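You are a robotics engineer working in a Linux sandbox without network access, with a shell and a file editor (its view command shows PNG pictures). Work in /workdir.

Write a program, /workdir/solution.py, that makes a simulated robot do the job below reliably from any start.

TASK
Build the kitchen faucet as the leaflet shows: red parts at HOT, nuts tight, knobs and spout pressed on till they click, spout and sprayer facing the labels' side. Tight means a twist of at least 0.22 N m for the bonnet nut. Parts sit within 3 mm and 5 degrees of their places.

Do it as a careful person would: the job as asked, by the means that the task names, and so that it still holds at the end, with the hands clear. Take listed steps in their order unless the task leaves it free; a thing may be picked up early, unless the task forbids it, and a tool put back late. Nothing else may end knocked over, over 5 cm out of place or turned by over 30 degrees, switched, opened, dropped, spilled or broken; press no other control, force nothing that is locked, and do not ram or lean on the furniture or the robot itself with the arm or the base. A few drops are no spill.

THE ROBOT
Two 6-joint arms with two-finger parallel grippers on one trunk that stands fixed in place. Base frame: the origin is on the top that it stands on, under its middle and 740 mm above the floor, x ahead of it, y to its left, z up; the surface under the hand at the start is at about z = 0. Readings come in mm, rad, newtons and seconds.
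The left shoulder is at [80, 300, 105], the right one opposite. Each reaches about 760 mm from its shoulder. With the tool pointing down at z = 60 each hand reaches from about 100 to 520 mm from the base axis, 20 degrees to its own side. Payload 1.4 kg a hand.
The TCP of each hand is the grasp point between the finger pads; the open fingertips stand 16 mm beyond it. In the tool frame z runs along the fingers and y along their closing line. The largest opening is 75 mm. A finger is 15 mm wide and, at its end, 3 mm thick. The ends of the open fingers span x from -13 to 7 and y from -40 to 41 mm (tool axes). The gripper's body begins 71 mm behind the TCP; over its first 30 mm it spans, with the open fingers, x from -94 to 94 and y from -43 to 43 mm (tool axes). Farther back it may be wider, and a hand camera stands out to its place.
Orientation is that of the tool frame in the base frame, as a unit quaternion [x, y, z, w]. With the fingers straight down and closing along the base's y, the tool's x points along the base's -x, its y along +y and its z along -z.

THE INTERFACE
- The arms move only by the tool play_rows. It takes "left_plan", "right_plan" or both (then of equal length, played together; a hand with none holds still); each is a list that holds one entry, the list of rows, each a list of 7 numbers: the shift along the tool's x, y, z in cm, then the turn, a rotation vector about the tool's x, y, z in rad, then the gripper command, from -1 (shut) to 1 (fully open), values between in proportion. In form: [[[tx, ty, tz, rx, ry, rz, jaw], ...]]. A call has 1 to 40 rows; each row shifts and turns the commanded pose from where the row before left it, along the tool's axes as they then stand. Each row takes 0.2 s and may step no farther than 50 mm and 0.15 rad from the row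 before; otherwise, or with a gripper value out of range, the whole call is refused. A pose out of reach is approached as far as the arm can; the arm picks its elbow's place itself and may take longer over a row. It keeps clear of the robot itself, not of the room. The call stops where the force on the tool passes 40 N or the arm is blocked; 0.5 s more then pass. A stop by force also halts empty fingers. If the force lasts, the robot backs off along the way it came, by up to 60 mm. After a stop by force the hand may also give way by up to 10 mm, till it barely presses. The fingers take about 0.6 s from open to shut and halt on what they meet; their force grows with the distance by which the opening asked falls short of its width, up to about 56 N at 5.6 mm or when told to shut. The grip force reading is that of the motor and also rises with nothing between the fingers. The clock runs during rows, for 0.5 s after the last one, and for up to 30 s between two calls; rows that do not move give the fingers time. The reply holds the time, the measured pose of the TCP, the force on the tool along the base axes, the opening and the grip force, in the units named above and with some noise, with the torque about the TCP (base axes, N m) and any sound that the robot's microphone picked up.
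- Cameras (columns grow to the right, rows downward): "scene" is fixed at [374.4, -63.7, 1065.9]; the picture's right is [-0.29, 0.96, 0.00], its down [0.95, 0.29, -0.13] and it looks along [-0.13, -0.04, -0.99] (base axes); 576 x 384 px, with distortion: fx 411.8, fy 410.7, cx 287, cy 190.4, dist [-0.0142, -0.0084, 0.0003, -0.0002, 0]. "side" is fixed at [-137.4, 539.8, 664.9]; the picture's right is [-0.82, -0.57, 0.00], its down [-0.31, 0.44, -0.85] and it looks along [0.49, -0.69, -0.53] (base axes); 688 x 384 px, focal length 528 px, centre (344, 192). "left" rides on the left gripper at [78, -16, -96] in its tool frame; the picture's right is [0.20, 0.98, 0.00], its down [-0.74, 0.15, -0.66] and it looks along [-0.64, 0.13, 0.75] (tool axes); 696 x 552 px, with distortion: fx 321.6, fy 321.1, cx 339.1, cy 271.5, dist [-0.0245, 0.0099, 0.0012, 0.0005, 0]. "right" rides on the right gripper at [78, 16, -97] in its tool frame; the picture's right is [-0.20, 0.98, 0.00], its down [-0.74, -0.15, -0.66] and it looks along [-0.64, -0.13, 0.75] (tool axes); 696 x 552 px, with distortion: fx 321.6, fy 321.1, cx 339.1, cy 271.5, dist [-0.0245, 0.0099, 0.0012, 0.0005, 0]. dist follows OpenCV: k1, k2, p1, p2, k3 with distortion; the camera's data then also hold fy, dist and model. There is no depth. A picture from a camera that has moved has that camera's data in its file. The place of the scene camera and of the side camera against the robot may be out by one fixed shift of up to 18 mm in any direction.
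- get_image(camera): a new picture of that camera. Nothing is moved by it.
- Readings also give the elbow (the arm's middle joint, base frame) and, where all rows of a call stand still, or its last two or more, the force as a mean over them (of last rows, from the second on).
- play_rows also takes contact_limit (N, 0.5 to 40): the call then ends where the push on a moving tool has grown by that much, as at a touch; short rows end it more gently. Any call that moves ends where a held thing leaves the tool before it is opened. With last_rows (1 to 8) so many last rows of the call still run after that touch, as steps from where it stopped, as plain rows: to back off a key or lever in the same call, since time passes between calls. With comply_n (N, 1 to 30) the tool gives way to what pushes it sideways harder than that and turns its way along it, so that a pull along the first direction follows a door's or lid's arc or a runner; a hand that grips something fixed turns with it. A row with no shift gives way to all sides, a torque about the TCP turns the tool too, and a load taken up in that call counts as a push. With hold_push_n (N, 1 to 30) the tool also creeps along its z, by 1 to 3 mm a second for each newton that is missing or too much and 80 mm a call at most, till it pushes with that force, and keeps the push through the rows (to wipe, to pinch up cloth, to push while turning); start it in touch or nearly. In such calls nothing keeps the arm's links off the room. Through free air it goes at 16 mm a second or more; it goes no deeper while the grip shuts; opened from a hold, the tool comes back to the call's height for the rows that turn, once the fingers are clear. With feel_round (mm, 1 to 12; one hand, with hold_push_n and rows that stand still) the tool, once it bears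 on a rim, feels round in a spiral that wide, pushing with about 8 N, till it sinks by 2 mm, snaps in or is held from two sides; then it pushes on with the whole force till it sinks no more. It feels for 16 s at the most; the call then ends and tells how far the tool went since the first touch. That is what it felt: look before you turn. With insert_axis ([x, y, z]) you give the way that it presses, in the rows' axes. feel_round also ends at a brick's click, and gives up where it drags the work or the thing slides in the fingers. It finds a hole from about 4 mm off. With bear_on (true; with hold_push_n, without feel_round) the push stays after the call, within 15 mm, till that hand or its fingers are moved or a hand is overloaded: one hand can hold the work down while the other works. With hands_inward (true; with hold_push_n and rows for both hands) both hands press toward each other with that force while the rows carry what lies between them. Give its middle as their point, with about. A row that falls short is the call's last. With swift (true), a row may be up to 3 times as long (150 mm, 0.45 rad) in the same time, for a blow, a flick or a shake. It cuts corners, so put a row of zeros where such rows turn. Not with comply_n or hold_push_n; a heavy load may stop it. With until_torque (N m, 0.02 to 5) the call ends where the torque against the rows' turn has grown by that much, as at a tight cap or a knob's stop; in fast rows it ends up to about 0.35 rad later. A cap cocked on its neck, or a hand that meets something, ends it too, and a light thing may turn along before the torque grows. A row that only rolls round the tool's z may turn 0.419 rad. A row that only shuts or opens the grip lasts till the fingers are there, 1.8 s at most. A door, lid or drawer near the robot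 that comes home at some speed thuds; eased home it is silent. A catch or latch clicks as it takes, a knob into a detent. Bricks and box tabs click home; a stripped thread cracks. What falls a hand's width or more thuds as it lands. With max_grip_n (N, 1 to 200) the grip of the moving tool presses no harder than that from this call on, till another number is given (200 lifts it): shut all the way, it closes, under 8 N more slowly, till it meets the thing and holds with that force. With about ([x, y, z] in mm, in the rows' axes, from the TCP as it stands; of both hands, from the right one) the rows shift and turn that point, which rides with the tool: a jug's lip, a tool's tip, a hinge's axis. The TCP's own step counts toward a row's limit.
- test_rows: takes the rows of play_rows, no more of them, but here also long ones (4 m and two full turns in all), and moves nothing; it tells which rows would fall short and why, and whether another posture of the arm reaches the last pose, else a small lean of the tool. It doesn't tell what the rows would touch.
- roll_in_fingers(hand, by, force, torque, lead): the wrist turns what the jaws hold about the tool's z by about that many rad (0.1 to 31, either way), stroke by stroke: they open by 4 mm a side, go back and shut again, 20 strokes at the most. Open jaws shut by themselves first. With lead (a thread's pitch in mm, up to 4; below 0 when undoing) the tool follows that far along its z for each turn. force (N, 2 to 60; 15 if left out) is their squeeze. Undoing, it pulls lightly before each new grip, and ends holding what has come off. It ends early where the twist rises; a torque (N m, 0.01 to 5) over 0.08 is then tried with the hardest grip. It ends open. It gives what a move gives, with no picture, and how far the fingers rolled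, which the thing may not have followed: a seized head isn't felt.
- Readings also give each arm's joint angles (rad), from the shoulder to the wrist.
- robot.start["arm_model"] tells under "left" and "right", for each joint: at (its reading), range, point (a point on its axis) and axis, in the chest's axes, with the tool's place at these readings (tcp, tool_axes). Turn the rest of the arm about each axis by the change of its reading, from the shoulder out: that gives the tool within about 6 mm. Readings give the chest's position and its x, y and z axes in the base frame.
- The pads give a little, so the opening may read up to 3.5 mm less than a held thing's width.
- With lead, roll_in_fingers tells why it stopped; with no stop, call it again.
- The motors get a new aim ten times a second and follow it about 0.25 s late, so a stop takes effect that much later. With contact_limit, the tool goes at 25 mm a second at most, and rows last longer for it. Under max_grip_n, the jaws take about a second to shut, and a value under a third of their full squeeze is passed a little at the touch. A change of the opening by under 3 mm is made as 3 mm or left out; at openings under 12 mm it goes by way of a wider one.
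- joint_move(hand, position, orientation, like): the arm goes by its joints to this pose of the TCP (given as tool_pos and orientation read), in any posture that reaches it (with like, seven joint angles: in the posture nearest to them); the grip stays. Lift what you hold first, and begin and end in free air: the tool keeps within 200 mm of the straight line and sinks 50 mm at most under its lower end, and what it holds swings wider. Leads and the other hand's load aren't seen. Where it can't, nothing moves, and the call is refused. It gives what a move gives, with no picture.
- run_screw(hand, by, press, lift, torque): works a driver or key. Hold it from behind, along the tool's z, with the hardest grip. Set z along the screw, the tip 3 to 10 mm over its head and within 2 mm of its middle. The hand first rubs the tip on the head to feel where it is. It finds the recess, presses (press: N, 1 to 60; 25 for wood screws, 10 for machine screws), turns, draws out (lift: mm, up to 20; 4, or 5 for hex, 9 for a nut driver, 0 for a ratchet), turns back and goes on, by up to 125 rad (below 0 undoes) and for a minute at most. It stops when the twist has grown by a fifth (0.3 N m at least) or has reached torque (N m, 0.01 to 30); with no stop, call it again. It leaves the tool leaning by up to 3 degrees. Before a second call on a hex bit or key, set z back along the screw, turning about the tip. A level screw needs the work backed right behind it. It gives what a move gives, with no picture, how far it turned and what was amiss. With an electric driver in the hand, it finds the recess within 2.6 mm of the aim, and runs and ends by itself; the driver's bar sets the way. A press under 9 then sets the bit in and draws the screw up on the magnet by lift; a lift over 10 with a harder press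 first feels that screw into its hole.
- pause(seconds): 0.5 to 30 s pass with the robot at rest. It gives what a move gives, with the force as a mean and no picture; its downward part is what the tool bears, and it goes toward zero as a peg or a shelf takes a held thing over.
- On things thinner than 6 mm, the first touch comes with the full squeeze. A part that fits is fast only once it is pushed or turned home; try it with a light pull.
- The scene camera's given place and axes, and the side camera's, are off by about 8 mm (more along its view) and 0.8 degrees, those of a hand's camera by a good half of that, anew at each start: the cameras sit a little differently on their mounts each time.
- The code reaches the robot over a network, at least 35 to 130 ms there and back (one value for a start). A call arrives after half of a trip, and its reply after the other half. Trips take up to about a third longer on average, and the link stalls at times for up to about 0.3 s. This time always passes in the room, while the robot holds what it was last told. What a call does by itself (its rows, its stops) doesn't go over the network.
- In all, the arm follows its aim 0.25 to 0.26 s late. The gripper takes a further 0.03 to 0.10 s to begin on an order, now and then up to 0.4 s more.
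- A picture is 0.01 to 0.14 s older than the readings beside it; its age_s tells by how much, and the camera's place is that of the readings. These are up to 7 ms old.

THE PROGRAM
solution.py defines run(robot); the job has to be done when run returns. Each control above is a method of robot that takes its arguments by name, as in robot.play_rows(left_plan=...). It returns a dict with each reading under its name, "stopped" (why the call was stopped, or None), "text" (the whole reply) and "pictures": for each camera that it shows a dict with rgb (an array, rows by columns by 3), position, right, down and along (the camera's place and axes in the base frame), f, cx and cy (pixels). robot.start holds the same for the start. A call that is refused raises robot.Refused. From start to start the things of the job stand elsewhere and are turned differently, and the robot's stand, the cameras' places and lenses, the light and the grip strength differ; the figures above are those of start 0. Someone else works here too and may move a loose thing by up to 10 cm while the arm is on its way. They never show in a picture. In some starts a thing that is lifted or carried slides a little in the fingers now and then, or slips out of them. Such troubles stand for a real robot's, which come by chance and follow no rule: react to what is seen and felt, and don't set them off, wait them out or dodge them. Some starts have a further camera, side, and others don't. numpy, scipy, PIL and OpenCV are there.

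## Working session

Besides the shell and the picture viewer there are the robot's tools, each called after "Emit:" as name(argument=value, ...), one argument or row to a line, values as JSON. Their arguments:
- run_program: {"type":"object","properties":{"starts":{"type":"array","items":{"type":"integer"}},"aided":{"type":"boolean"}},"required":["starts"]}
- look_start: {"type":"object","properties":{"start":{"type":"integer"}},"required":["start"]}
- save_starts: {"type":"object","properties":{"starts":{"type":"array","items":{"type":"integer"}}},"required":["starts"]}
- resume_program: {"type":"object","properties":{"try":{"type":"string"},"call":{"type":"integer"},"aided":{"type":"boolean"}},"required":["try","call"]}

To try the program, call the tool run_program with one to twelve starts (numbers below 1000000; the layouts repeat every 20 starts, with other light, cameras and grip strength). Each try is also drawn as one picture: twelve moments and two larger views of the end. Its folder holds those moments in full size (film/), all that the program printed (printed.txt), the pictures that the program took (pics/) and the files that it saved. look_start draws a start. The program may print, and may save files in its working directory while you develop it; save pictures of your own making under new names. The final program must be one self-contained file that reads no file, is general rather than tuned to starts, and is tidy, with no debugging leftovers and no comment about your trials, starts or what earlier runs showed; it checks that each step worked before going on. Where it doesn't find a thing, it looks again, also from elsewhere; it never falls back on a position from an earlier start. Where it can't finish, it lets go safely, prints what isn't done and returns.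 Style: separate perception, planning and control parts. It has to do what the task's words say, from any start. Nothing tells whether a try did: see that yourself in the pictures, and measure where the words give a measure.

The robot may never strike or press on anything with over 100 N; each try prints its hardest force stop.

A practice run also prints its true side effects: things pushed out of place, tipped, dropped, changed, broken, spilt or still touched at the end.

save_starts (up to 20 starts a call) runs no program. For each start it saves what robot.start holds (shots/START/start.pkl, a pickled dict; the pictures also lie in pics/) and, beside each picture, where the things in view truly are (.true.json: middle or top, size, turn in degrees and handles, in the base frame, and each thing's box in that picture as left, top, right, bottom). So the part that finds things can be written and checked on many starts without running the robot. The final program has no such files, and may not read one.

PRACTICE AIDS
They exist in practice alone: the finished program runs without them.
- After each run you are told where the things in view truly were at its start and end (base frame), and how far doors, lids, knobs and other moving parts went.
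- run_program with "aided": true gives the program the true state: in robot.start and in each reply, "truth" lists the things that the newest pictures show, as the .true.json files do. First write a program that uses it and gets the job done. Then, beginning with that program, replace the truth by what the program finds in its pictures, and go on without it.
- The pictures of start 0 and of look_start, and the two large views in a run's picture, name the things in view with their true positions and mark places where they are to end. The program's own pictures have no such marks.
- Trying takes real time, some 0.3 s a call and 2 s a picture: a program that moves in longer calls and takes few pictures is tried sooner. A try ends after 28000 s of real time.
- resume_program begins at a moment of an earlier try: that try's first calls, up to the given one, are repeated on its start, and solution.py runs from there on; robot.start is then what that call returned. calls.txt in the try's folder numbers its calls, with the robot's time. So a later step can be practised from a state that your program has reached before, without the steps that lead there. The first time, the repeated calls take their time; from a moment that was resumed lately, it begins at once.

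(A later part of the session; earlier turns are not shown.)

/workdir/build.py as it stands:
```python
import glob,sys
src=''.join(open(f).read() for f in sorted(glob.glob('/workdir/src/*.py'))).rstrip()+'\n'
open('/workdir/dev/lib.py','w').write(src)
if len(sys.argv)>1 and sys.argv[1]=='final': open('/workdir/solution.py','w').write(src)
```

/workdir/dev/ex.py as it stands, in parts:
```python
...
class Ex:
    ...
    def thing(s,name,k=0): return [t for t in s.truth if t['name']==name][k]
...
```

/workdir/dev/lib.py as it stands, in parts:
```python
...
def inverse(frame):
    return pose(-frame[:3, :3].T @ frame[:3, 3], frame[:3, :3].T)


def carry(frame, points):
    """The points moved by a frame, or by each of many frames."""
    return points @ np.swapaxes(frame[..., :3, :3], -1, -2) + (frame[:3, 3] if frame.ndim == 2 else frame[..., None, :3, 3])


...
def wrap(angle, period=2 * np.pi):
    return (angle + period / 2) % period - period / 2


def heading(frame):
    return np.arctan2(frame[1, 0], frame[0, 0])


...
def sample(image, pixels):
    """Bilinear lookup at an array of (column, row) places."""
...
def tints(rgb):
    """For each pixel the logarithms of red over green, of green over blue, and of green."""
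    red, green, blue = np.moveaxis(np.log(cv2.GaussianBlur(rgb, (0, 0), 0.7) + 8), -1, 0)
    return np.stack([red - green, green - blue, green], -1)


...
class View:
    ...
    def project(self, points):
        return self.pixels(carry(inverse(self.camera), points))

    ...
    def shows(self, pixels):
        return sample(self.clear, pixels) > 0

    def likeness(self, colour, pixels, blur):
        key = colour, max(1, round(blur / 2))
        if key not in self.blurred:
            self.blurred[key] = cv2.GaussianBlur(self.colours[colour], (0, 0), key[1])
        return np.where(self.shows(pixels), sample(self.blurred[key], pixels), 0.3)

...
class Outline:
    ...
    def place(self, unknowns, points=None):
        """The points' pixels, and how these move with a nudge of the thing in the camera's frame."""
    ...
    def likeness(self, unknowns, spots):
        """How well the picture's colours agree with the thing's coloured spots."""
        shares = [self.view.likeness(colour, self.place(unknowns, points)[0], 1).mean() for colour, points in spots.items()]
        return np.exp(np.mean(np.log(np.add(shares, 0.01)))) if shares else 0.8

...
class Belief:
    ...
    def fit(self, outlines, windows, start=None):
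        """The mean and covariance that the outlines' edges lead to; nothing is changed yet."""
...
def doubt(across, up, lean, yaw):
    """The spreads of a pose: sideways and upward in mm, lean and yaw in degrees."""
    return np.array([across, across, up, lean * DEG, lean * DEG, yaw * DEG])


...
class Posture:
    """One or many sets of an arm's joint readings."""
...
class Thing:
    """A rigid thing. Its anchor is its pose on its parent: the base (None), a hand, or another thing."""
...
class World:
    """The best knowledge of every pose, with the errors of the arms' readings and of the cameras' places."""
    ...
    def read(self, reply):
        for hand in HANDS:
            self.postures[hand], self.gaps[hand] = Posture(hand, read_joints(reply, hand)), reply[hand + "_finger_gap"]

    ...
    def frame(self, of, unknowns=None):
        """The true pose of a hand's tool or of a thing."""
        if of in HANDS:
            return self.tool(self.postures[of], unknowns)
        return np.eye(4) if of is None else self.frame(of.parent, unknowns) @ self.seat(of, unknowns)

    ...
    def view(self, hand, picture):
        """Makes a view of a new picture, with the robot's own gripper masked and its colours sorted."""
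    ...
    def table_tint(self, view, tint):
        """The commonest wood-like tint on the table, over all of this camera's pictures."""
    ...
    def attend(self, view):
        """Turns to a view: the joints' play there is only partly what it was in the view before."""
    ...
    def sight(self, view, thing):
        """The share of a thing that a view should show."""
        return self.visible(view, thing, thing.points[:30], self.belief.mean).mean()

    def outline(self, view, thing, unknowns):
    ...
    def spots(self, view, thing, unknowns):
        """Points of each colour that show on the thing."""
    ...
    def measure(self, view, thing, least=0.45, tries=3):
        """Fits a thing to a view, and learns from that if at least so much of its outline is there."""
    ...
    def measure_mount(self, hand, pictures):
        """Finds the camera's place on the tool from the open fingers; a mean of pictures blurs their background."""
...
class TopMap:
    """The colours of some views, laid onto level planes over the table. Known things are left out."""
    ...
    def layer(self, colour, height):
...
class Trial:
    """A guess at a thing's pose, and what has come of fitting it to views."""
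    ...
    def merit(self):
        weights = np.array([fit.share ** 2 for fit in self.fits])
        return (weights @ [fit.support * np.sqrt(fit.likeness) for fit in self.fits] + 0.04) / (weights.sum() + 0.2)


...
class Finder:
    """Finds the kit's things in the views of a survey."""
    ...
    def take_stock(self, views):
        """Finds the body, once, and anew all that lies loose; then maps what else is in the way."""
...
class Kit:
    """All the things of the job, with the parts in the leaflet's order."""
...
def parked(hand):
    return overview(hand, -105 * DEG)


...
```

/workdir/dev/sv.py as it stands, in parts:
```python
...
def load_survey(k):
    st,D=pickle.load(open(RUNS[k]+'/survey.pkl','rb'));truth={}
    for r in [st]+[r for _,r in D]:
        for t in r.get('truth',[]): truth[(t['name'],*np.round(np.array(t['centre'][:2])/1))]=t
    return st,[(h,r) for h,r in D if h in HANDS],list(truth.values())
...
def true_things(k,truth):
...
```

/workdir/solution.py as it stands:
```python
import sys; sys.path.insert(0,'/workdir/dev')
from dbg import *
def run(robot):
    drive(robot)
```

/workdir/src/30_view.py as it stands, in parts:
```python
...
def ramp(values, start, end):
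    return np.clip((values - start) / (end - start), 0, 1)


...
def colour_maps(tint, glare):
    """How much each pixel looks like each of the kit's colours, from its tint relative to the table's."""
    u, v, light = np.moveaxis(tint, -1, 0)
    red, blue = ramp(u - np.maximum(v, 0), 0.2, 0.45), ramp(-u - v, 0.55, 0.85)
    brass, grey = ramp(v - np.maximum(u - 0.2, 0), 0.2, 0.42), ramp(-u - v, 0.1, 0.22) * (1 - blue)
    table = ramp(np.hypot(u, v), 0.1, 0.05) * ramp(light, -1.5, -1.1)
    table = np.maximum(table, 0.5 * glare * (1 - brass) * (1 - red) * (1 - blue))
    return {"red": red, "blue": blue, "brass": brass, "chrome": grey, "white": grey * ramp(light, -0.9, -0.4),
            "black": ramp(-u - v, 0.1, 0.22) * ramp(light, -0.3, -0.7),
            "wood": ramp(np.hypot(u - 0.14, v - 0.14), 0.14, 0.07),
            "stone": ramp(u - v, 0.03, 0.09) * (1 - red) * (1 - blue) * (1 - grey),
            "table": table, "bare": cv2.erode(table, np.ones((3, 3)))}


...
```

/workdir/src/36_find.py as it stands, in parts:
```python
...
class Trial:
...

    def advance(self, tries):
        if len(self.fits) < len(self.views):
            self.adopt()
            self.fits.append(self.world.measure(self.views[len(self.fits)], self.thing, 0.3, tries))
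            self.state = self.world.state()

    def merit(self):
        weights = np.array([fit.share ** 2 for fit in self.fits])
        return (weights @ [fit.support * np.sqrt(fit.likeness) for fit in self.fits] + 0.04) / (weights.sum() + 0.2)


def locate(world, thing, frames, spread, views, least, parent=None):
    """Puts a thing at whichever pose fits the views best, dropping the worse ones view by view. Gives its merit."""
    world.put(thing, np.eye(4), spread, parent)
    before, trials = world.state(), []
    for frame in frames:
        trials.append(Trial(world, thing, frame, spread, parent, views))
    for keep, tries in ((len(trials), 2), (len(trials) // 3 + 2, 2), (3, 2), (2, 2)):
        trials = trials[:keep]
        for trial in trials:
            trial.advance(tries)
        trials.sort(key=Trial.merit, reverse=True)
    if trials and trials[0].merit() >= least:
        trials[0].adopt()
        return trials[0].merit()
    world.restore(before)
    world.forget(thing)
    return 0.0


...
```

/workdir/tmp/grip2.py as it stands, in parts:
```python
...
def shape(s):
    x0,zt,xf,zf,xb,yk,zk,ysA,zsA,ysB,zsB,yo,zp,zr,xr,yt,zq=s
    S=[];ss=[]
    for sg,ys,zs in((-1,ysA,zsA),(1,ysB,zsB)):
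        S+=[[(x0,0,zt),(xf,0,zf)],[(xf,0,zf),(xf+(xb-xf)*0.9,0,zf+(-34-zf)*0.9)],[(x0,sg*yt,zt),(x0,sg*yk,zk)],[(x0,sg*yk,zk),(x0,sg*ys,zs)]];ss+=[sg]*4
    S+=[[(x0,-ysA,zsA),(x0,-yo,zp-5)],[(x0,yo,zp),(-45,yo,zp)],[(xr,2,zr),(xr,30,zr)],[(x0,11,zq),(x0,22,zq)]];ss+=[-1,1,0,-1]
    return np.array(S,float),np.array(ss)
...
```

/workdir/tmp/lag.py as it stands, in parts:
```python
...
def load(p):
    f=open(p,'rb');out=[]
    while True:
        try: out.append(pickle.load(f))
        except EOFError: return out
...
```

```bash
cd /workdir && cat tmp/d12.py tmp/d13.py | head -80; cat runs/023_start0/solution.py; cat runs/028_start1/pics/004_left.json; ./lg 028_start1 0 60 s k w
```

```text
import pickle,numpy as np
res=sum([pickle.load(open(f'/workdir/tmp/res{i}.pkl','rb')) for i in (0,1)],[])
for n in dict.fromkeys(r[1] for r in res):
    R=[r for r in res if r[1]==n];ok=[r for r in R if r[3]<10]
    print(n,'| lost',{r[0]:(round(float(r[2]),2),int(r[3])) for r in R if r[3]>=10},'| merit',np.percentile([r[2] for r in ok],[0,10,50]).round(2),'err',np.percentile([r[3] for r in ok],[50,100]).round(1),'yaw',{r[0]:int(r[4]) for r in ok if abs(r[4])>8} if 'cart' not in n else '','false',np.round(max(r[5] for r in R),2),'t',np.round(np.mean([r[6] for r in R]),1))
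import sys;sys.path.insert(0,'/workdir/dev')
from sv import *
ims=[]
for k,name in ((30,'spout ring'),(7,'spout ring'),(3,'spout ring'),(32,'spout')):
    st,D,truth=load_survey(k);W=World(st);TT=true_things(k,truth)
    [W.measure_mount(h,[r['pictures'][h] for g,r in D if g==h]) for h in HANDS]
    V=[]
    for h,r in D: W.read(r) if h+'_joint angles' in r else None;V.append(W.view(h,r['pictures'][h]))
    n,sh,F=[x for x in TT if x[0]==name][0];t=Thing(n,sh);W.put(t,F,doubt(5,.05,.05,4))
    print(k,F[:2,3],[round(W.sight(v,t),1) for v in V])
    row=[]
    for v in V[4:]:
        u=v.project(carry(F,sh.middle));s=1 if name=='spout' else 2
        row.append(cv2.warpAffine(v.rgb[...,::-1].astype(np.uint8),np.array([[s,0,130-s*u[0]],[0,s,130-s*u[1]]],float),(260,260)))
    ims.append(np.hstack(row))
cv2.imwrite('tmp/a.png',cv2.convertScaleAbs(np.vstack(ims),alpha=1.3))
import sys; sys.path.insert(0,'/workdir/dev')
from hx import *
def run(robot):
    R=Rec(robot);W=World(robot.start);A={h:Arm(R,W,h) for h in HANDS};D=[]
    for h,sw in (('left',(40,5,-30,-65)),('right',(30,-5,-40,-75))):
        a=A[h];a.follow(way_up(h,a.pose())[1::2])
        for s in sw:
            a.follow([overview(h,s*DEG)]);r=R.get_image(camera=h);D.append((h,r))
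        a.follow([overview(h,-105*DEG)])
    D.append(('scene',R.get_image(camera='scene')))
    pickle.dump((robot.start,D),open('survey.pkl','wb'));print(R.last['clock'])
{"position": [340.0, 299.8, 433.2], "right": [0.7719, -0.5782, 0.2644], "down": [-0.6143, -0.7854, 0.0757], "along": [0.1639, -0.2209, -0.9614], "f": 321.6, "cx": 339.1, "cy": 271.5, "fy": 321.1, "dist": [-0.0245, 0.0099, 0.0012, 0.0005, 0], "model": "radial", "age_s": 0.046}0 STEP 0 seat deck plate
31 find spout 0.47
31 find side sprayer 0.47
31 find red cartridge 0.0
31 find blue cartridge 0.0
31 find bonnet nut 0.0
31 find spout ring 0.43
31 stock body [374.5 -197.9] -0 | holder [388.2 -461.1] 108 | spout [439.9 -441.7] -71 | deck plate [293.4 -222.1] 173 | red knob [450.4 -20.8] 0 | blue knob [529.8 81.8] -0 | side sprayer [161.0 -465.5] 159 | bonnet nut [192.1 -116.3] -0 | spout ring [245.8 -479.2] 0
31 MISSING ['red cartridge', 'blue cartridge', 'bonnet nut']
34 see bod .77 1.9/0.2; nut .81 0.4/0.0; pla .80 0.8/0.1; pla .81 1.3/0.7
37 see bod .77 0.6/0.1; nut .87 0.2/0.0; pla .82 0.2/0.1; pla .83 0.2/0.4
39 felt [-1.4 0.2 -0.0] [-0.1 0.1 0.3] F [0.2, -0.5, 1.3]
39 reached deck plate right cost 2.2 pitch 10 head 83 goal 1 miss [-1.4 0.2 -0.0]
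40 gap 53.6 58.1
42 see r pla .76 0.9/4.2; pla .75 0.9/4.3; nut .83 1.1/0.1
43 >> row 7 (right): the force on the tool passed its limit at 45 N (the readings are from after the stop)
43 !! seat deck plate: row 7 (right): the force on the tool passed its limit at 45 N (the readings are from after the stop)
46 see r pla .35 1.1/2.2; pla .76 5.5/7.7; bod .75 1.5/0.2; nut .85 0.5/0.0
49 felt [0.8 0.1 2.0] [-0.1 -0.4 0.8] F [0.3, 1.2, 0.5]
53 see bod .83 1.0/0.1; pla .78 4.7/1.2; pla .75 4.4/1.2
56 see bod .79 0.5/0.1; nut .88 0.2/0.0; pla .79 0.1/0.2; pla .80 0.2/0.5
```

```bash
cd /workdir && cat > dev/bench.py <<'EOF'
"""offline survey benchmark"""
from sv import *
import json,sys
from PIL import Image
def pic_of(path):
    p=json.load(open(path[:-4]+'.json'));p['rgb']=np.array(Image.open(path).convert('RGB'));return p
def from_run(run,k,first=0,count=12):
    st=pickle.load(open(f'/workdir/shots/{k}/start.pkl','rb'))
    fs=[f for f in sorted(glob.glob(f'/workdir/runs/{run}/pics/*.png')) if int(os.path.basename(f)[:3])>first and ('left' in f or 'right' in f)][:count]
    return st,[('left' if 'left' in f else 'right',pic_of(f)) for f in fs]
def case(name):
    if isinstance(name,int):
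        st,D,truth=load_survey(name);return name,st,[(h,r['pictures'][h]) for h,r in D],truth
    k=int(name.split('start')[1]);st,P=from_run(name,k)
    return k,st,P,load_survey(k%20 if k%20<10 else k%20+20)[2]
def setup(name):
    k,st,P,truth=case(name);W=World(st);V=[]
    for h in dict.fromkeys(h for h,_ in P):
        W.gaps={g:75. for g in HANDS};W.measure_mount(h,[p for g,p in P if g==h])
        V+=[W.view(h,p) for g,p in P if g==h];W.postures[h]=Posture(h,parked(h))
    return W,V,true_things(k,truth)
def errors(W,kit,TT):
    out=[]
    for t in [kit.body,kit.holder]+kit.parts:
        nm={'holder':'parts holder'}.get(t.name,t.name)
        if t not in W.things: out.append((t.name,999,0));continue
        F=W.frame(t);c=[(np.linalg.norm((F-G)[:2,3]),wrap(heading(F)-heading(G),t.symmetry)/DEG if t.symmetry else 0) for n,_,G in TT if n==nm]
        out.append((t.name,*min(c)) if c else (t.name,-1,0))
    return out
EOF
cat > tmp/f1.py <<'EOF'
import sys;sys.path.insert(0,'/workdir/dev')
from bench import *
W,V,TT=setup('028_start1');kit=Kit();Fi=Finder(W,kit)
_m=lib.Trial.merit
_loc=lib.locate
def loc(world,thing,frames,spread,views,least,parent=None):
    T=[];o=lib.Trial.__init__
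    def init(s,*a): o(s,*a);T.append(s)
    lib.Trial.__init__=init
    r=_loc(world,thing,frames,spread,views,least,parent);lib.Trial.__init__=o
    if 'cart' in thing.name or 'nut' in thing.name or 'ring' in thing.name:
        print(thing.name,r,[G[:2,3] for n,_,G in TT if n==thing.name])
        for t in T: print('   ',t.frame[:2,3],'%.2f'%t.merit(),[tuple(np.round(f,2).tolist()) for f in t.fits])
    return r
lib.locate=loc
Fi.take_stock(V);print(errors(W,kit,TT))
ims=[]
for n,sh,F in TT:
    if 'cart' in n or 'nut' in n:
        row=[]
        for v in V:
            u=v.project(carry(F,sh.middle));s=2
            if v.shows(u[None])[0]: row.append(cv2.warpAffine(v.rgb[...,::-1].astype(np.uint8),np.array([[s,0,80-s*u[0]],[0,s,80-s*u[1]]],float),(160,160)))
        ims.append(np.hstack((row+[np.zeros((160,160,3),np.uint8)]*8)[:8]))
cv2.imwrite('tmp/a.png',np.vstack(ims))
EOF
export OMP_NUM_THREADS=1 OPENBLAS_NUM_THREADS=1; time python3 tmp/f1.py
```

```text
red cartridge 0.0 [array([228., -32.])]
    [228. -36.] 0.10 [(0.5, 0.03, 1.0)]
    [ 204. -112.] 0.11 [(0.28, 0.1, 1.0)]
    [172. 104.] 0.16 [(0.47, 0.09, 1.0), (0.51, 0.07, 1.0), (0.52, 0.09, 1.0), (0.72, 0.08, 1.0)]
    [220. 472.] 0.09 [(0.37, 0.1, 1.0), (0.3, 0.05, 1.0), (0.23, 0.07, 0.88)]
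    [ 172. -464.] 0.13 [(0.33, 0.01, 0.37), (0.0, 0.0, 0.0)]
blue cartridge 0.0 [array([173., 104.])]
    [172. 104.] 0.32 [(0.41, 0.26, 1.0), (0.59, 0.26, 1.0), (0.59, 0.34, 1.0), (0.66, 0.46, 1.0)]
    [228. -36.] 0.07 [(0.5, 0.01, 1.0)]
    [ 204. -112.] 0.11 [(0.28, 0.1, 1.0)]
    [220. 472.] 0.09 [(0.37, 0.1, 1.0), (0.3, 0.05, 1.0), (0.23, 0.07, 0.88)]
    [ 172. -464.] 0.13 [(0.33, 0.01, 0.37), (0.0, 0.0, 0.0)]
bonnet nut 0.7691113145675491 [array([ 192., -113.]), array([169., -44.])]
    [ 192. -116.] 0.77 [(0.86, 0.86, 1.0), (0.82, 0.92, 1.0), (0.84, 0.96, 1.0), (0.84, 0.87, 1.0)]
    [168. -44.] 0.11 [(0.97, 0.01, 1.0)]
    [204. 476.] 0.19 [(0.35, 0.38, 1.0), (0.29, 0.35, 1.0), (0.26, 0.48, 1.0)]
    [172. -68.] 0.12 [(0.97, 0.01, 1.0)]
    [228. 480.] 0.19 [(0.35, 0.38, 1.0), (0.3, 0.36, 1.0), (0.32, 0.38, 1.0), (0.28, 0.44, 1.0)]
bonnet nut 0.3983320826014884 [array([ 192., -113.]), array([169., -44.])]
    [168. -44.] 0.11 [(0.97, 0.01, 1.0)]
    [204. 476.] 0.19 [(0.33, 0.39, 1.0), (0.32, 0.36, 1.0), (0.27, 0.48, 1.0), (0.29, 0.43, 1.0)]
    [172. -68.] 0.12 [(0.97, 0.01, 1.0)]
    [228. 476.] 0.17 [(0.34, 0.41, 1.0), (0.22, 0.36, 1.0), (0.24, 0.37, 1.0)]
    [ 192. -116.] 0.40 [(0.92, 0.77, 0.31), (0.0, 0.0, 0.0), (0.0, 0.0, 0.0), (0.0, 0.0, 0.0)]
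spout ring 0.4232352223203228 [array([ 247., -477.])]
    [ 248. -480.] 0.42 [(0.52, 0.8, 1.0), (0.47, 0.8, 1.0), (0.48, 0.8, 0.94), (0.45, 0.8, 0.48)]
    [528. 308.] 0.19 [(0.21, 0.8, 1.0), (0.25, 0.8, 1.0), (0.2, 0.8, 1.0), (0.2, 0.8, 1.0)]
    [216. 252.] 0.16 [(0.17, 0.8, 1.0)]
    [240. 160.] 0.17 [(0.19, 0.8, 1.0)]
    [508. 332.] 0.19 [(0.19, 0.8, 1.0), (0.24, 0.8, 1.0), (0.22, 0.8, 1.0)]
[('body', np.float64(1.7674015688575517), np.float64(0.4711856594009677)), ('holder', np.float64(3.535421891134237), np.float64(0.23736581508067037)), ('deck plate', np.float64(1.9333223665321781), np.float64(0.4339219091558374)), ('red cartridge', 999, 0), ('blue cartridge', 999, 0), ('bonnet nut', np.float64(2.611498549244004), 0), ('bonnet nut', np.float64(3.1114339605699946), 0), ('red knob', np.float64(1.153063400684149), 0), ('blue knob', np.float64(2.5901781406027475), 0), ('spout ring', np.float64(4.218996511092324), 0), ('spout', np.float64(3.6101953726864275), np.float64(0.24962735474966555)), ('side sprayer', np.float64(5.234521589498151), np.float64(0.024038190839119022))]
real	0m19.707s
user	0m18.073s
sys	0m0.989s
```

View /workdir/tmp/a.png

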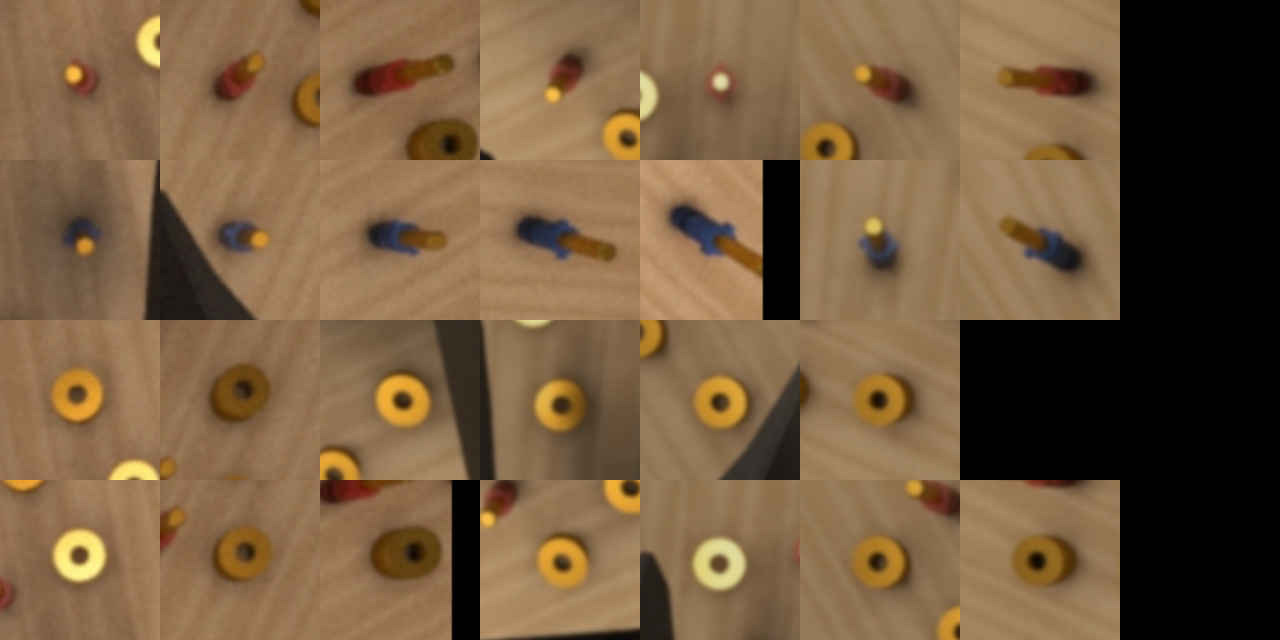

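```bash
cd /workdir && cat > tmp/f2.py <<'EOF'
import sys;sys.path.insert(0,'/workdir/dev')
from bench import *
CASES=list(range(10))+list(range(30,40))+['028_start0','028_start1','028_start2','028_start3']
part=int(sys.argv[1]);out=[]
for c in CASES[part::2]:
    W,V,TT=setup(c);things=[]
    for n,sh,F in TT:
        t=Thing(n,sh);W.put(t,F,doubt(2,.05,.05,1));things.append(t)
    for t in things:
        for v in V:
            if W.sight(v,t)>.6: W.measure(v,t,.3,1)
    for v in V:
        tint=tints(v.rgb);tint=tint-W.table_tint(v,tint);W.attend(v)
        for t in things:
            if W.sight(v,t)>.6:
                f=W.measure(v,t,.3,1);o=W.outline(v,t,W.belief.mean)
                if o is None: continue
                for col,pts in W.spots(v,t,W.belief.mean).items():
                    px=o.place(W.belief.mean,pts)[0]
                    out.append((c,t.name,col,f.support,sample(tint.astype(np.float32),px),sample(v.rgb,px),v.likeness(col,px,1)))
pickle.dump(out,open(f'tmp/col{part}.pkl','wb'))
EOF
export OMP_NUM_THREADS=1 OPENBLAS_NUM_THREADS=1; time (python3 tmp/f2.py 0 & python3 tmp/f2.py 1; wait)
cat > tmp/f3.py <<'EOF'
import pickle,numpy as np
np.set_printoptions(precision=2,suppress=True,linewidth=200)
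O=sum([pickle.load(open(f'/workdir/tmp/col{i}.pkl','rb')) for i in (0,1)],[])
for key in dict.fromkeys((o[1],o[2]) for o in O):
    R=[o for o in O if (o[1],o[2])==key];T=np.array([np.median(o[4],0) for o in R])
    print(key,len(R),'sup',np.percentile([o[3] for o in R],[5,25,50]),'like',np.percentile([o[6].mean() for o in R],[3,10,25,50]),'u',np.percentile(T[:,0],[3,50,97]),'v',np.percentile(T[:,1],[3,50,97]),'l',np.percentile(T[:,2],[3,50,97]))
EOF
python3 tmp/f3.py
```

```text
('body', 'brass') 119 sup [0.59 0.7  0.74] like [0.66 0.7  0.73 0.77] u [0.08 0.12 0.15] v [0.37 0.57 0.74] l [-0.77 -0.39 -0.03]
('body', 'stone') 119 sup [0.59 0.7  0.74] like [0.59 0.63 0.68 0.71] u [0.02 0.05 0.08] v [-0.09 -0.05 -0.01] l [-0.65 -0.37 -0.09]
('red cartridge', 'brass') 126 sup [0.53 0.66 0.74] like [0.49 0.63 0.71 0.75] u [-0.02  0.14  0.36] v [0.31 0.61 0.78] l [-0.82 -0.36  0.43]
('red cartridge', 'red') 126 sup [0.53 0.66 0.74] like [0.23 0.39 0.51 0.61] u [0.22 0.46 0.69] v [-0.06  0.01  0.06] l [-1.25 -0.95 -0.27]
('bonnet nut', 'brass') 266 sup [0.81 0.86 0.9 ] like [0.26 0.79 0.83 0.86] u [-0.1   0.11  0.14] v [0.25 0.65 0.8 ] l [-0.59 -0.01  0.6 ]
('red knob', 'red') 131 sup [0.73 0.89 0.91] like [0.57 0.6  0.62 0.65] u [0.35 0.52 0.69] v [-0.18 -0.15 -0.11] l [-0.8  -0.47 -0.17]
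('red knob', 'white') 131 sup [0.73 0.89 0.91] like [0.26 0.41 0.54 0.68] u [-0.11 -0.07 -0.02] v [-0.19 -0.14 -0.07] l [-0.45  0.02  0.28]
('blue cartridge', 'blue') 131 sup [0.49 0.67 0.75] like [0.03 0.13 0.2  0.34] u [-0.3  -0.17 -0.07] v [-0.6  -0.41 -0.23] l [-1.06 -0.77 -0.28]
('blue cartridge', 'brass') 131 sup [0.49 0.67 0.75] like [0.55 0.61 0.65 0.69] u [-0.01  0.1   0.15] v [0.33 0.51 0.69] l [-0.67 -0.37  0.31]
('blue knob', 'blue') 107 sup [0.83 0.89 0.92] like [0.52 0.6  0.64 0.67] u [-0.43 -0.35 -0.23] v [-0.61 -0.56 -0.48] l [-0.47 -0.34 -0.03]
('blue knob', 'white') 107 sup [0.83 0.89 0.92] like [0.28 0.55 0.71 0.81] u [-0.12 -0.09 -0.04] v [-0.19 -0.15 -0.07] l [-0.28  0.02  0.25]
('side sprayer', 'black') 51 sup [0.59 0.66 0.74] like [0.49 0.59 0.72 0.86] u [-0.18 -0.13 -0.07] v [-0.25 -0.2  -0.14] l [-1.56 -1.05 -0.66]
('parts holder', 'wood') 71 sup [0.63 0.73 0.79] like [0.43 0.58 0.72 0.83] u [0.08 0.11 0.14] v [0.04 0.1  0.17] l [-1.02 -0.38 -0.14]
('body', 'red') 2 sup [0.73 0.74 0.74] like [0.02 0.03 0.05 0.09] u [0.13 0.16 0.2 ] v [-0.2  -0.19 -0.17] l [-0.37 -0.33 -0.28]
real	1m27.128s
user	2m45.894s
sys	0m1.327s
```

```bash
cd /workdir && python3 - <<'EOF'
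import re
def sub(f,a,b,n=1):
    s=open(f).read();assert s.count(a)>=1,(f,a);open(f,'w').write(s.replace(a,b) if n==0 else s.replace(a,b,n))
sub('src/30_view.py','ramp(-u - v, 0.55, 0.85)','ramp(-u - v, 0.4, 0.65)')
sub('src/30_view.py','brass, grey = ramp(v - np.maximum(u - 0.2, 0), 0.2, 0.42), ','brass, grey = ramp(v - u + np.clip(u, 0, 0.2), 0.18, 0.38), ')
sub('src/36_find.py','''        weights = np.array([fit.share ** 2 for fit in self.fits])
        return (weights @ [fit.support * np.sqrt(fit.likeness) for fit in self.fits] + 0.04) / (weights.sum() + 0.2)
''','''        """Edges count in all views; colours in the best one, since glare washes them out."""
        support, likeness, share = np.reshape(self.fits, (-1, 3)).T
        return (share ** 2 @ support + 0.04) / (share @ share + 0.2) * np.sqrt(np.max(likeness * ramp(share, 0, 0.5), initial=0))
''')
sub('src/36_find.py','''    for keep, tries in ((len(trials), 2), (len(trials) // 3 + 2, 2), (3, 2), (2, 2)):
        trials = trials[:keep]
        for trial in trials:
            trial.advance(tries)
''','''    for keep in (len(trials), len(trials) // 4 + 5, 3, 2):
        trials = trials[:keep]
        for trial in trials:
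            trial.advance()
''')
sub('src/36_find.py','def advance(self, tries):','def advance(self):')
sub('src/36_find.py','self.thing, 0.3, tries))','self.thing, 0.3, 2))')
EOF
python3 build.py
cat > tmp/f4.py <<'EOF'
import sys;sys.path.insert(0,'/workdir/dev')
from bench import *
CASES=list(range(10))+list(range(30,40))+sorted(os.path.basename(d) for d in glob.glob('/workdir/runs/028_start*'))
if len(sys.argv)>2: CASES=[int(a) if a.isdigit() else a for a in sys.argv[2:]]
part=int(sys.argv[1]);out=[];_loc=lib.locate;REC={}
def loc(world,thing,frames,spread,views,least,parent=None):
    T=[];o=lib.Trial.__init__
    def init(s,*a): o(s,*a);T.append(s)
    lib.Trial.__init__=init;t0=time.time()
    r=_loc(world,thing,frames,spread,views,least,parent);lib.Trial.__init__=o
    G=[G[:2,3] for n,_,G in TT if n=={'holder':'parts holder'}.get(thing.name,thing.name)]
    false=[t.merit() for t in T if G and min(np.linalg.norm(t.frame[:2,3]-g) for g in G)>45]
    REC[thing]=(r,max(false,default=0),time.time()-t0);return r
lib.locate=loc
for c in CASES[part::2]:
    W,V,TT=setup(c);kit=Kit();Finder(W,kit).take_stock(V)
    for t,(n,e,y) in zip([kit.body,kit.holder]+kit.parts,errors(W,kit,TT)): out.append((c,n,REC[t][0],e,y,*REC[t][1:]))
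pickle.dump(out,open(f'tmp/res{part}.pkl','wb'))
EOF
export OMP_NUM_THREADS=1 OPENBLAS_NUM_THREADS=1; time (python3 tmp/f4.py 0 & python3 tmp/f4.py 1; wait); python3 tmp/d12.py
```

```text
body | lost {32: (0.39, 31)} | merit [0.52 0.54 0.61] err [2.2 8.4] yaw {} false 0.61 t 2.0
holder | lost {2: (0.64, 10), 32: (0.0, 999), 31: (0.47, 13)} | merit [0.43 0.49 0.59] err [ 2.7 10. ] yaw {} false 0.45 t 0.7
deck plate | lost {3: (0.46, 453), '028_start3': (0.52, 457)} | merit [0.54 0.6  0.65] err [1.9 8.5] yaw {} false 0.52 t 0.8
red cartridge | lost {} | merit [0.43 0.51 0.56] err [2.3 8.8] yaw  false 0.39 t 0.6
blue cartridge | lost {} | merit [0.4  0.44 0.54] err [2.  9.7] yaw  false 0.28 t 0.5
bonnet nut | lost {32: (0.52, 33)} | merit [0.67 0.81 0.84] err [1.8 9.8] yaw {} false 0.33 t 0.6
red knob | lost {} | merit [0.57 0.67 0.74] err [2.1 9.5] yaw {} false 0.23 t 0.7
blue knob | lost {2: (0.8, 11)} | merit [0.57 0.76 0.81] err [1.9 9.1] yaw {} false 0.27 t 0.6
spout ring | lost {4: (0.0, 999), 30: (0.0, 999), 3: (0.0, 999), 7: (0.0, 999), 35: (0.0, 999)} | merit [0.39 0.46 0.52] err [2.3 8.8] yaw {} false 0.28 t 0.6
spout | lost {2: (0.42, 13), 32: (0.0, 999)} | merit [0.36 0.39 0.53] err [3.2 8.1] yaw {} false 0.34 t 1.3
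side sprayer | lost {3: (0.47, 908)} | merit [0.37 0.41 0.64] err [3.4 9. ] yaw {37: -24} false 0.47 t 2.2
real	3m18.362s
user	6m28.171s
sys	0m2.274s
```

```bash
cd /workdir && cat > tmp/f5.py <<'EOF'
import sys;sys.path.insert(0,'/workdir/dev')
from bench import *
c=sys.argv[1];c=int(c) if c.isdigit() else c;names=sys.argv[2].split(',')
W,V,TT=setup(c);kit=Kit();Fi=Finder(W,kit);_loc=lib.locate;SHOW=[]
def loc(world,thing,frames,spread,views,least,parent=None):
    T=[];o=lib.Trial.__init__
    def init(s,*a): o(s,*a);T.append(s)
    lib.Trial.__init__=init
    r=_loc(world,thing,frames,spread,views,least,parent);lib.Trial.__init__=o
    if any(n in thing.name for n in names):
        G=[G for n,_,G in TT if n=={'holder':'parts holder'}.get(thing.name,thing.name)]
        print(thing.name,r,[(g[:2,3],round(heading(g)/DEG)) for g in G]);SHOW.append((thing,G[0]))
        for t in sorted(T,key=lambda t:-t.merit())[:6]: print('   ',t.frame[:2,3],round(heading(t.frame)/DEG),'%.2f'%t.merit(),[tuple(np.round(f,2).tolist()) for f in t.fits])
    return r
lib.locate=loc
Fi.take_stock(V)
ims=[]
for t,G in SHOW:
  for F in [G]+([W.frame(t)] if t in W.things and np.linalg.norm((W.frame(t)-G)[:2,3])>40 else []):
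    row=[];s=min(2,110/t.shape.radius*.8)
    for v in V:
        u=v.project(carry(F,t.shape.middle));im=v.rgb[...,::-1].astype(np.uint8).copy()
        if (u>0).all() and (u<v.size).all() and carry(inverse(v.camera),F[:3,3])[2]>50: row.append(cv2.warpAffine(im,np.array([[s,0,110-s*u[0]],[0,s,110-s*u[1]]],float),(220,220)))
    ims.append(np.hstack((row+[np.zeros((220,220,3),np.uint8)]*7)[:7]))
cv2.imwrite(sys.argv[3] if len(sys.argv)>3 else 'tmp/a.png',cv2.convertScaleAbs(np.vstack(ims),alpha=1.2))
EOF
export OMP_NUM_THREADS=1 OPENBLAS_NUM_THREADS=1; (python3 tmp/f5.py 028_start3 plate tmp/a1.png > tmp/o1.txt & python3 tmp/f5.py 32 body,holder tmp/a2.png >tmp/o2.txt; wait); cat tmp/o1.txt tmp/o2.txt; python3 -c "
import cv2,numpy as np
cv2.imwrite('tmp/a.png',np.vstack([cv2.imread('tmp/a%d.png'%i) for i in (1,2)]))"
```

```text
deck plate 0.5176649286367379 [(array([183., -95.]), 134)]
    [300. 348.] 87 0.52 [(0.64, 0.8, 1.0), (0.53, 0.8, 0.64), (0.67, 0.8, 0.76), (0.54, 0.8, 0.76)]
    [336. 348.] 87 0.44 [(0.58, 0.8, 1.0), (0.49, 0.8, 0.67), (0.51, 0.8, 0.89), (0.45, 0.8, 0.78)]
    [292. 456.] 87 0.43 [(0.64, 0.8, 1.0), (0.39, 0.8, 1.0), (0.44, 0.8, 0.77)]
    [316. 456.] 91 0.42 [(0.61, 0.8, 1.0), (0.38, 0.8, 1.0)]
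    [244. 456.] 87 0.37 [(0.53, 0.8, 1.0), (0.35, 0.8, 0.99)]
body 0.3934502936604381 [(array([375.,   5.]), 0)]
    [388.  97.] 0 0.39 [(0.5, 0.62, 0.98), (0.44, 0.69, 1.0), (0.4, 0.86, 0.77), (0.39, 0.69, 0.94)]
    [384. -16.] 180 0.38 [(0.49, 0.74, 0.99), (0.48, 0.71, 1.0), (0.43, 0.7, 0.66), (0.37, 0.73, 0.86)]
    [388.   8.] 180 0.37 [(0.39, 0.72, 0.99), (0.51, 0.65, 1.0)]
    [388.  32.] 180 0.36 [(0.45, 0.74, 0.99), (0.52, 0.67, 1.0), (0.31, 0.75, 0.86)]
    [388.  73.] 0 0.34 [(0.42, 0.64, 1.0), (0.44, 0.69, 1.0)]
holder 0.0 [(array([ 291., -233.]), -109)]
    [ 304. -224.] 68 0.32 [(0.61, 0.8, 1.0), (0.31, 0.75, 1.0), (0.28, 0.38, 1.0), (0.21, 0.5, 0.79)]
    [ 276. -216.] 68 0.30 [(0.61, 0.79, 1.0), (0.3, 0.73, 1.0), (0.26, 0.38, 1.0), (0.18, 0.32, 0.94)]
    [ 248. -260.] 176 0.20 [(0.14, 0.4, 0.86), (0.27, 0.27, 0.87), (0.45, 0.59, 0.7)]
    [ 252. -220.] 164 0.13 [(0.2, 0.56, 1.0), (0.14, 0.29, 1.0)]
    [ 248. -196.] 6 0.10 [(0.12, 0.42, 1.0), (0.16, 0.55, 0.84)]
```

View /workdir/tmp/a.png

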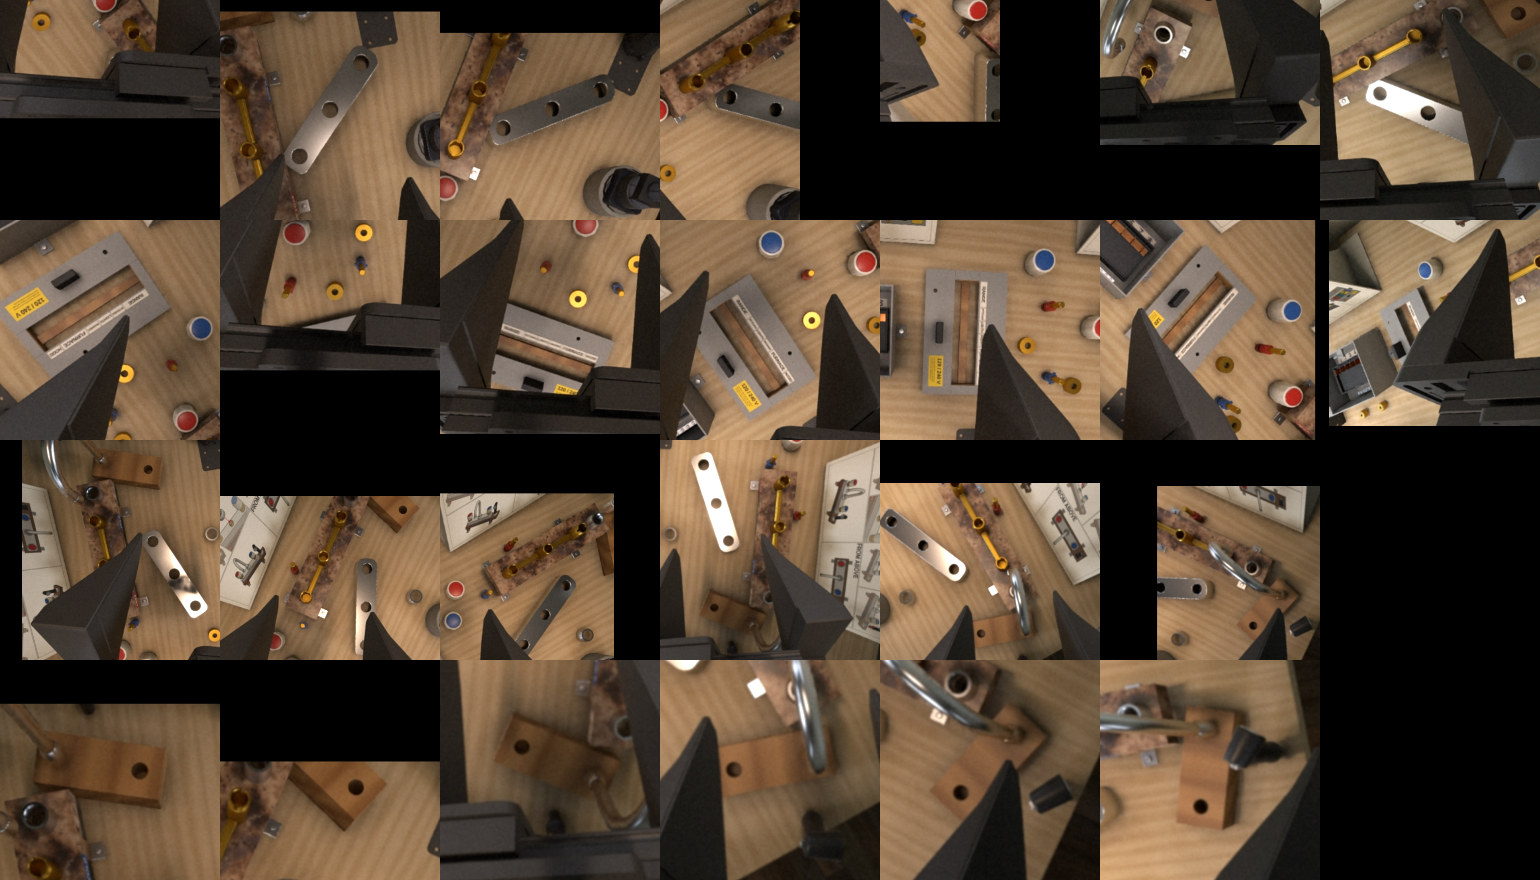

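```bash
cd /workdir && cat > tmp/f6.py <<'EOF'
import sys;sys.path.insert(0,'/workdir/dev')
from bench import *
rows=[]
for c,cols in ((32,(('stone',42),('brass',60),('table',0))),('028_start3',(('chrome',24),('stone',42),('table',0)))):
    W,V,TT=setup(c);T=TopMap(W,V);B=T.BORDER
    rows.append(np.hstack([(T.layer(*k)[B:-B,B:-B][:170]*255)[::-1,::-1] for k in cols]))
cv2.imwrite('tmp/a.png',cv2.resize(np.vstack(rows),None,fx=1.5,fy=1.5))
EOF
export OMP_NUM_THREADS=1 OPENBLAS_NUM_THREADS=1; python3 tmp/f6.py
```

```text
[ WARN:0@1.990] global loadsave.cpp:1063 imwrite_ Unsupported depth image for selected encoder is fallbacked to CV_8U.
```

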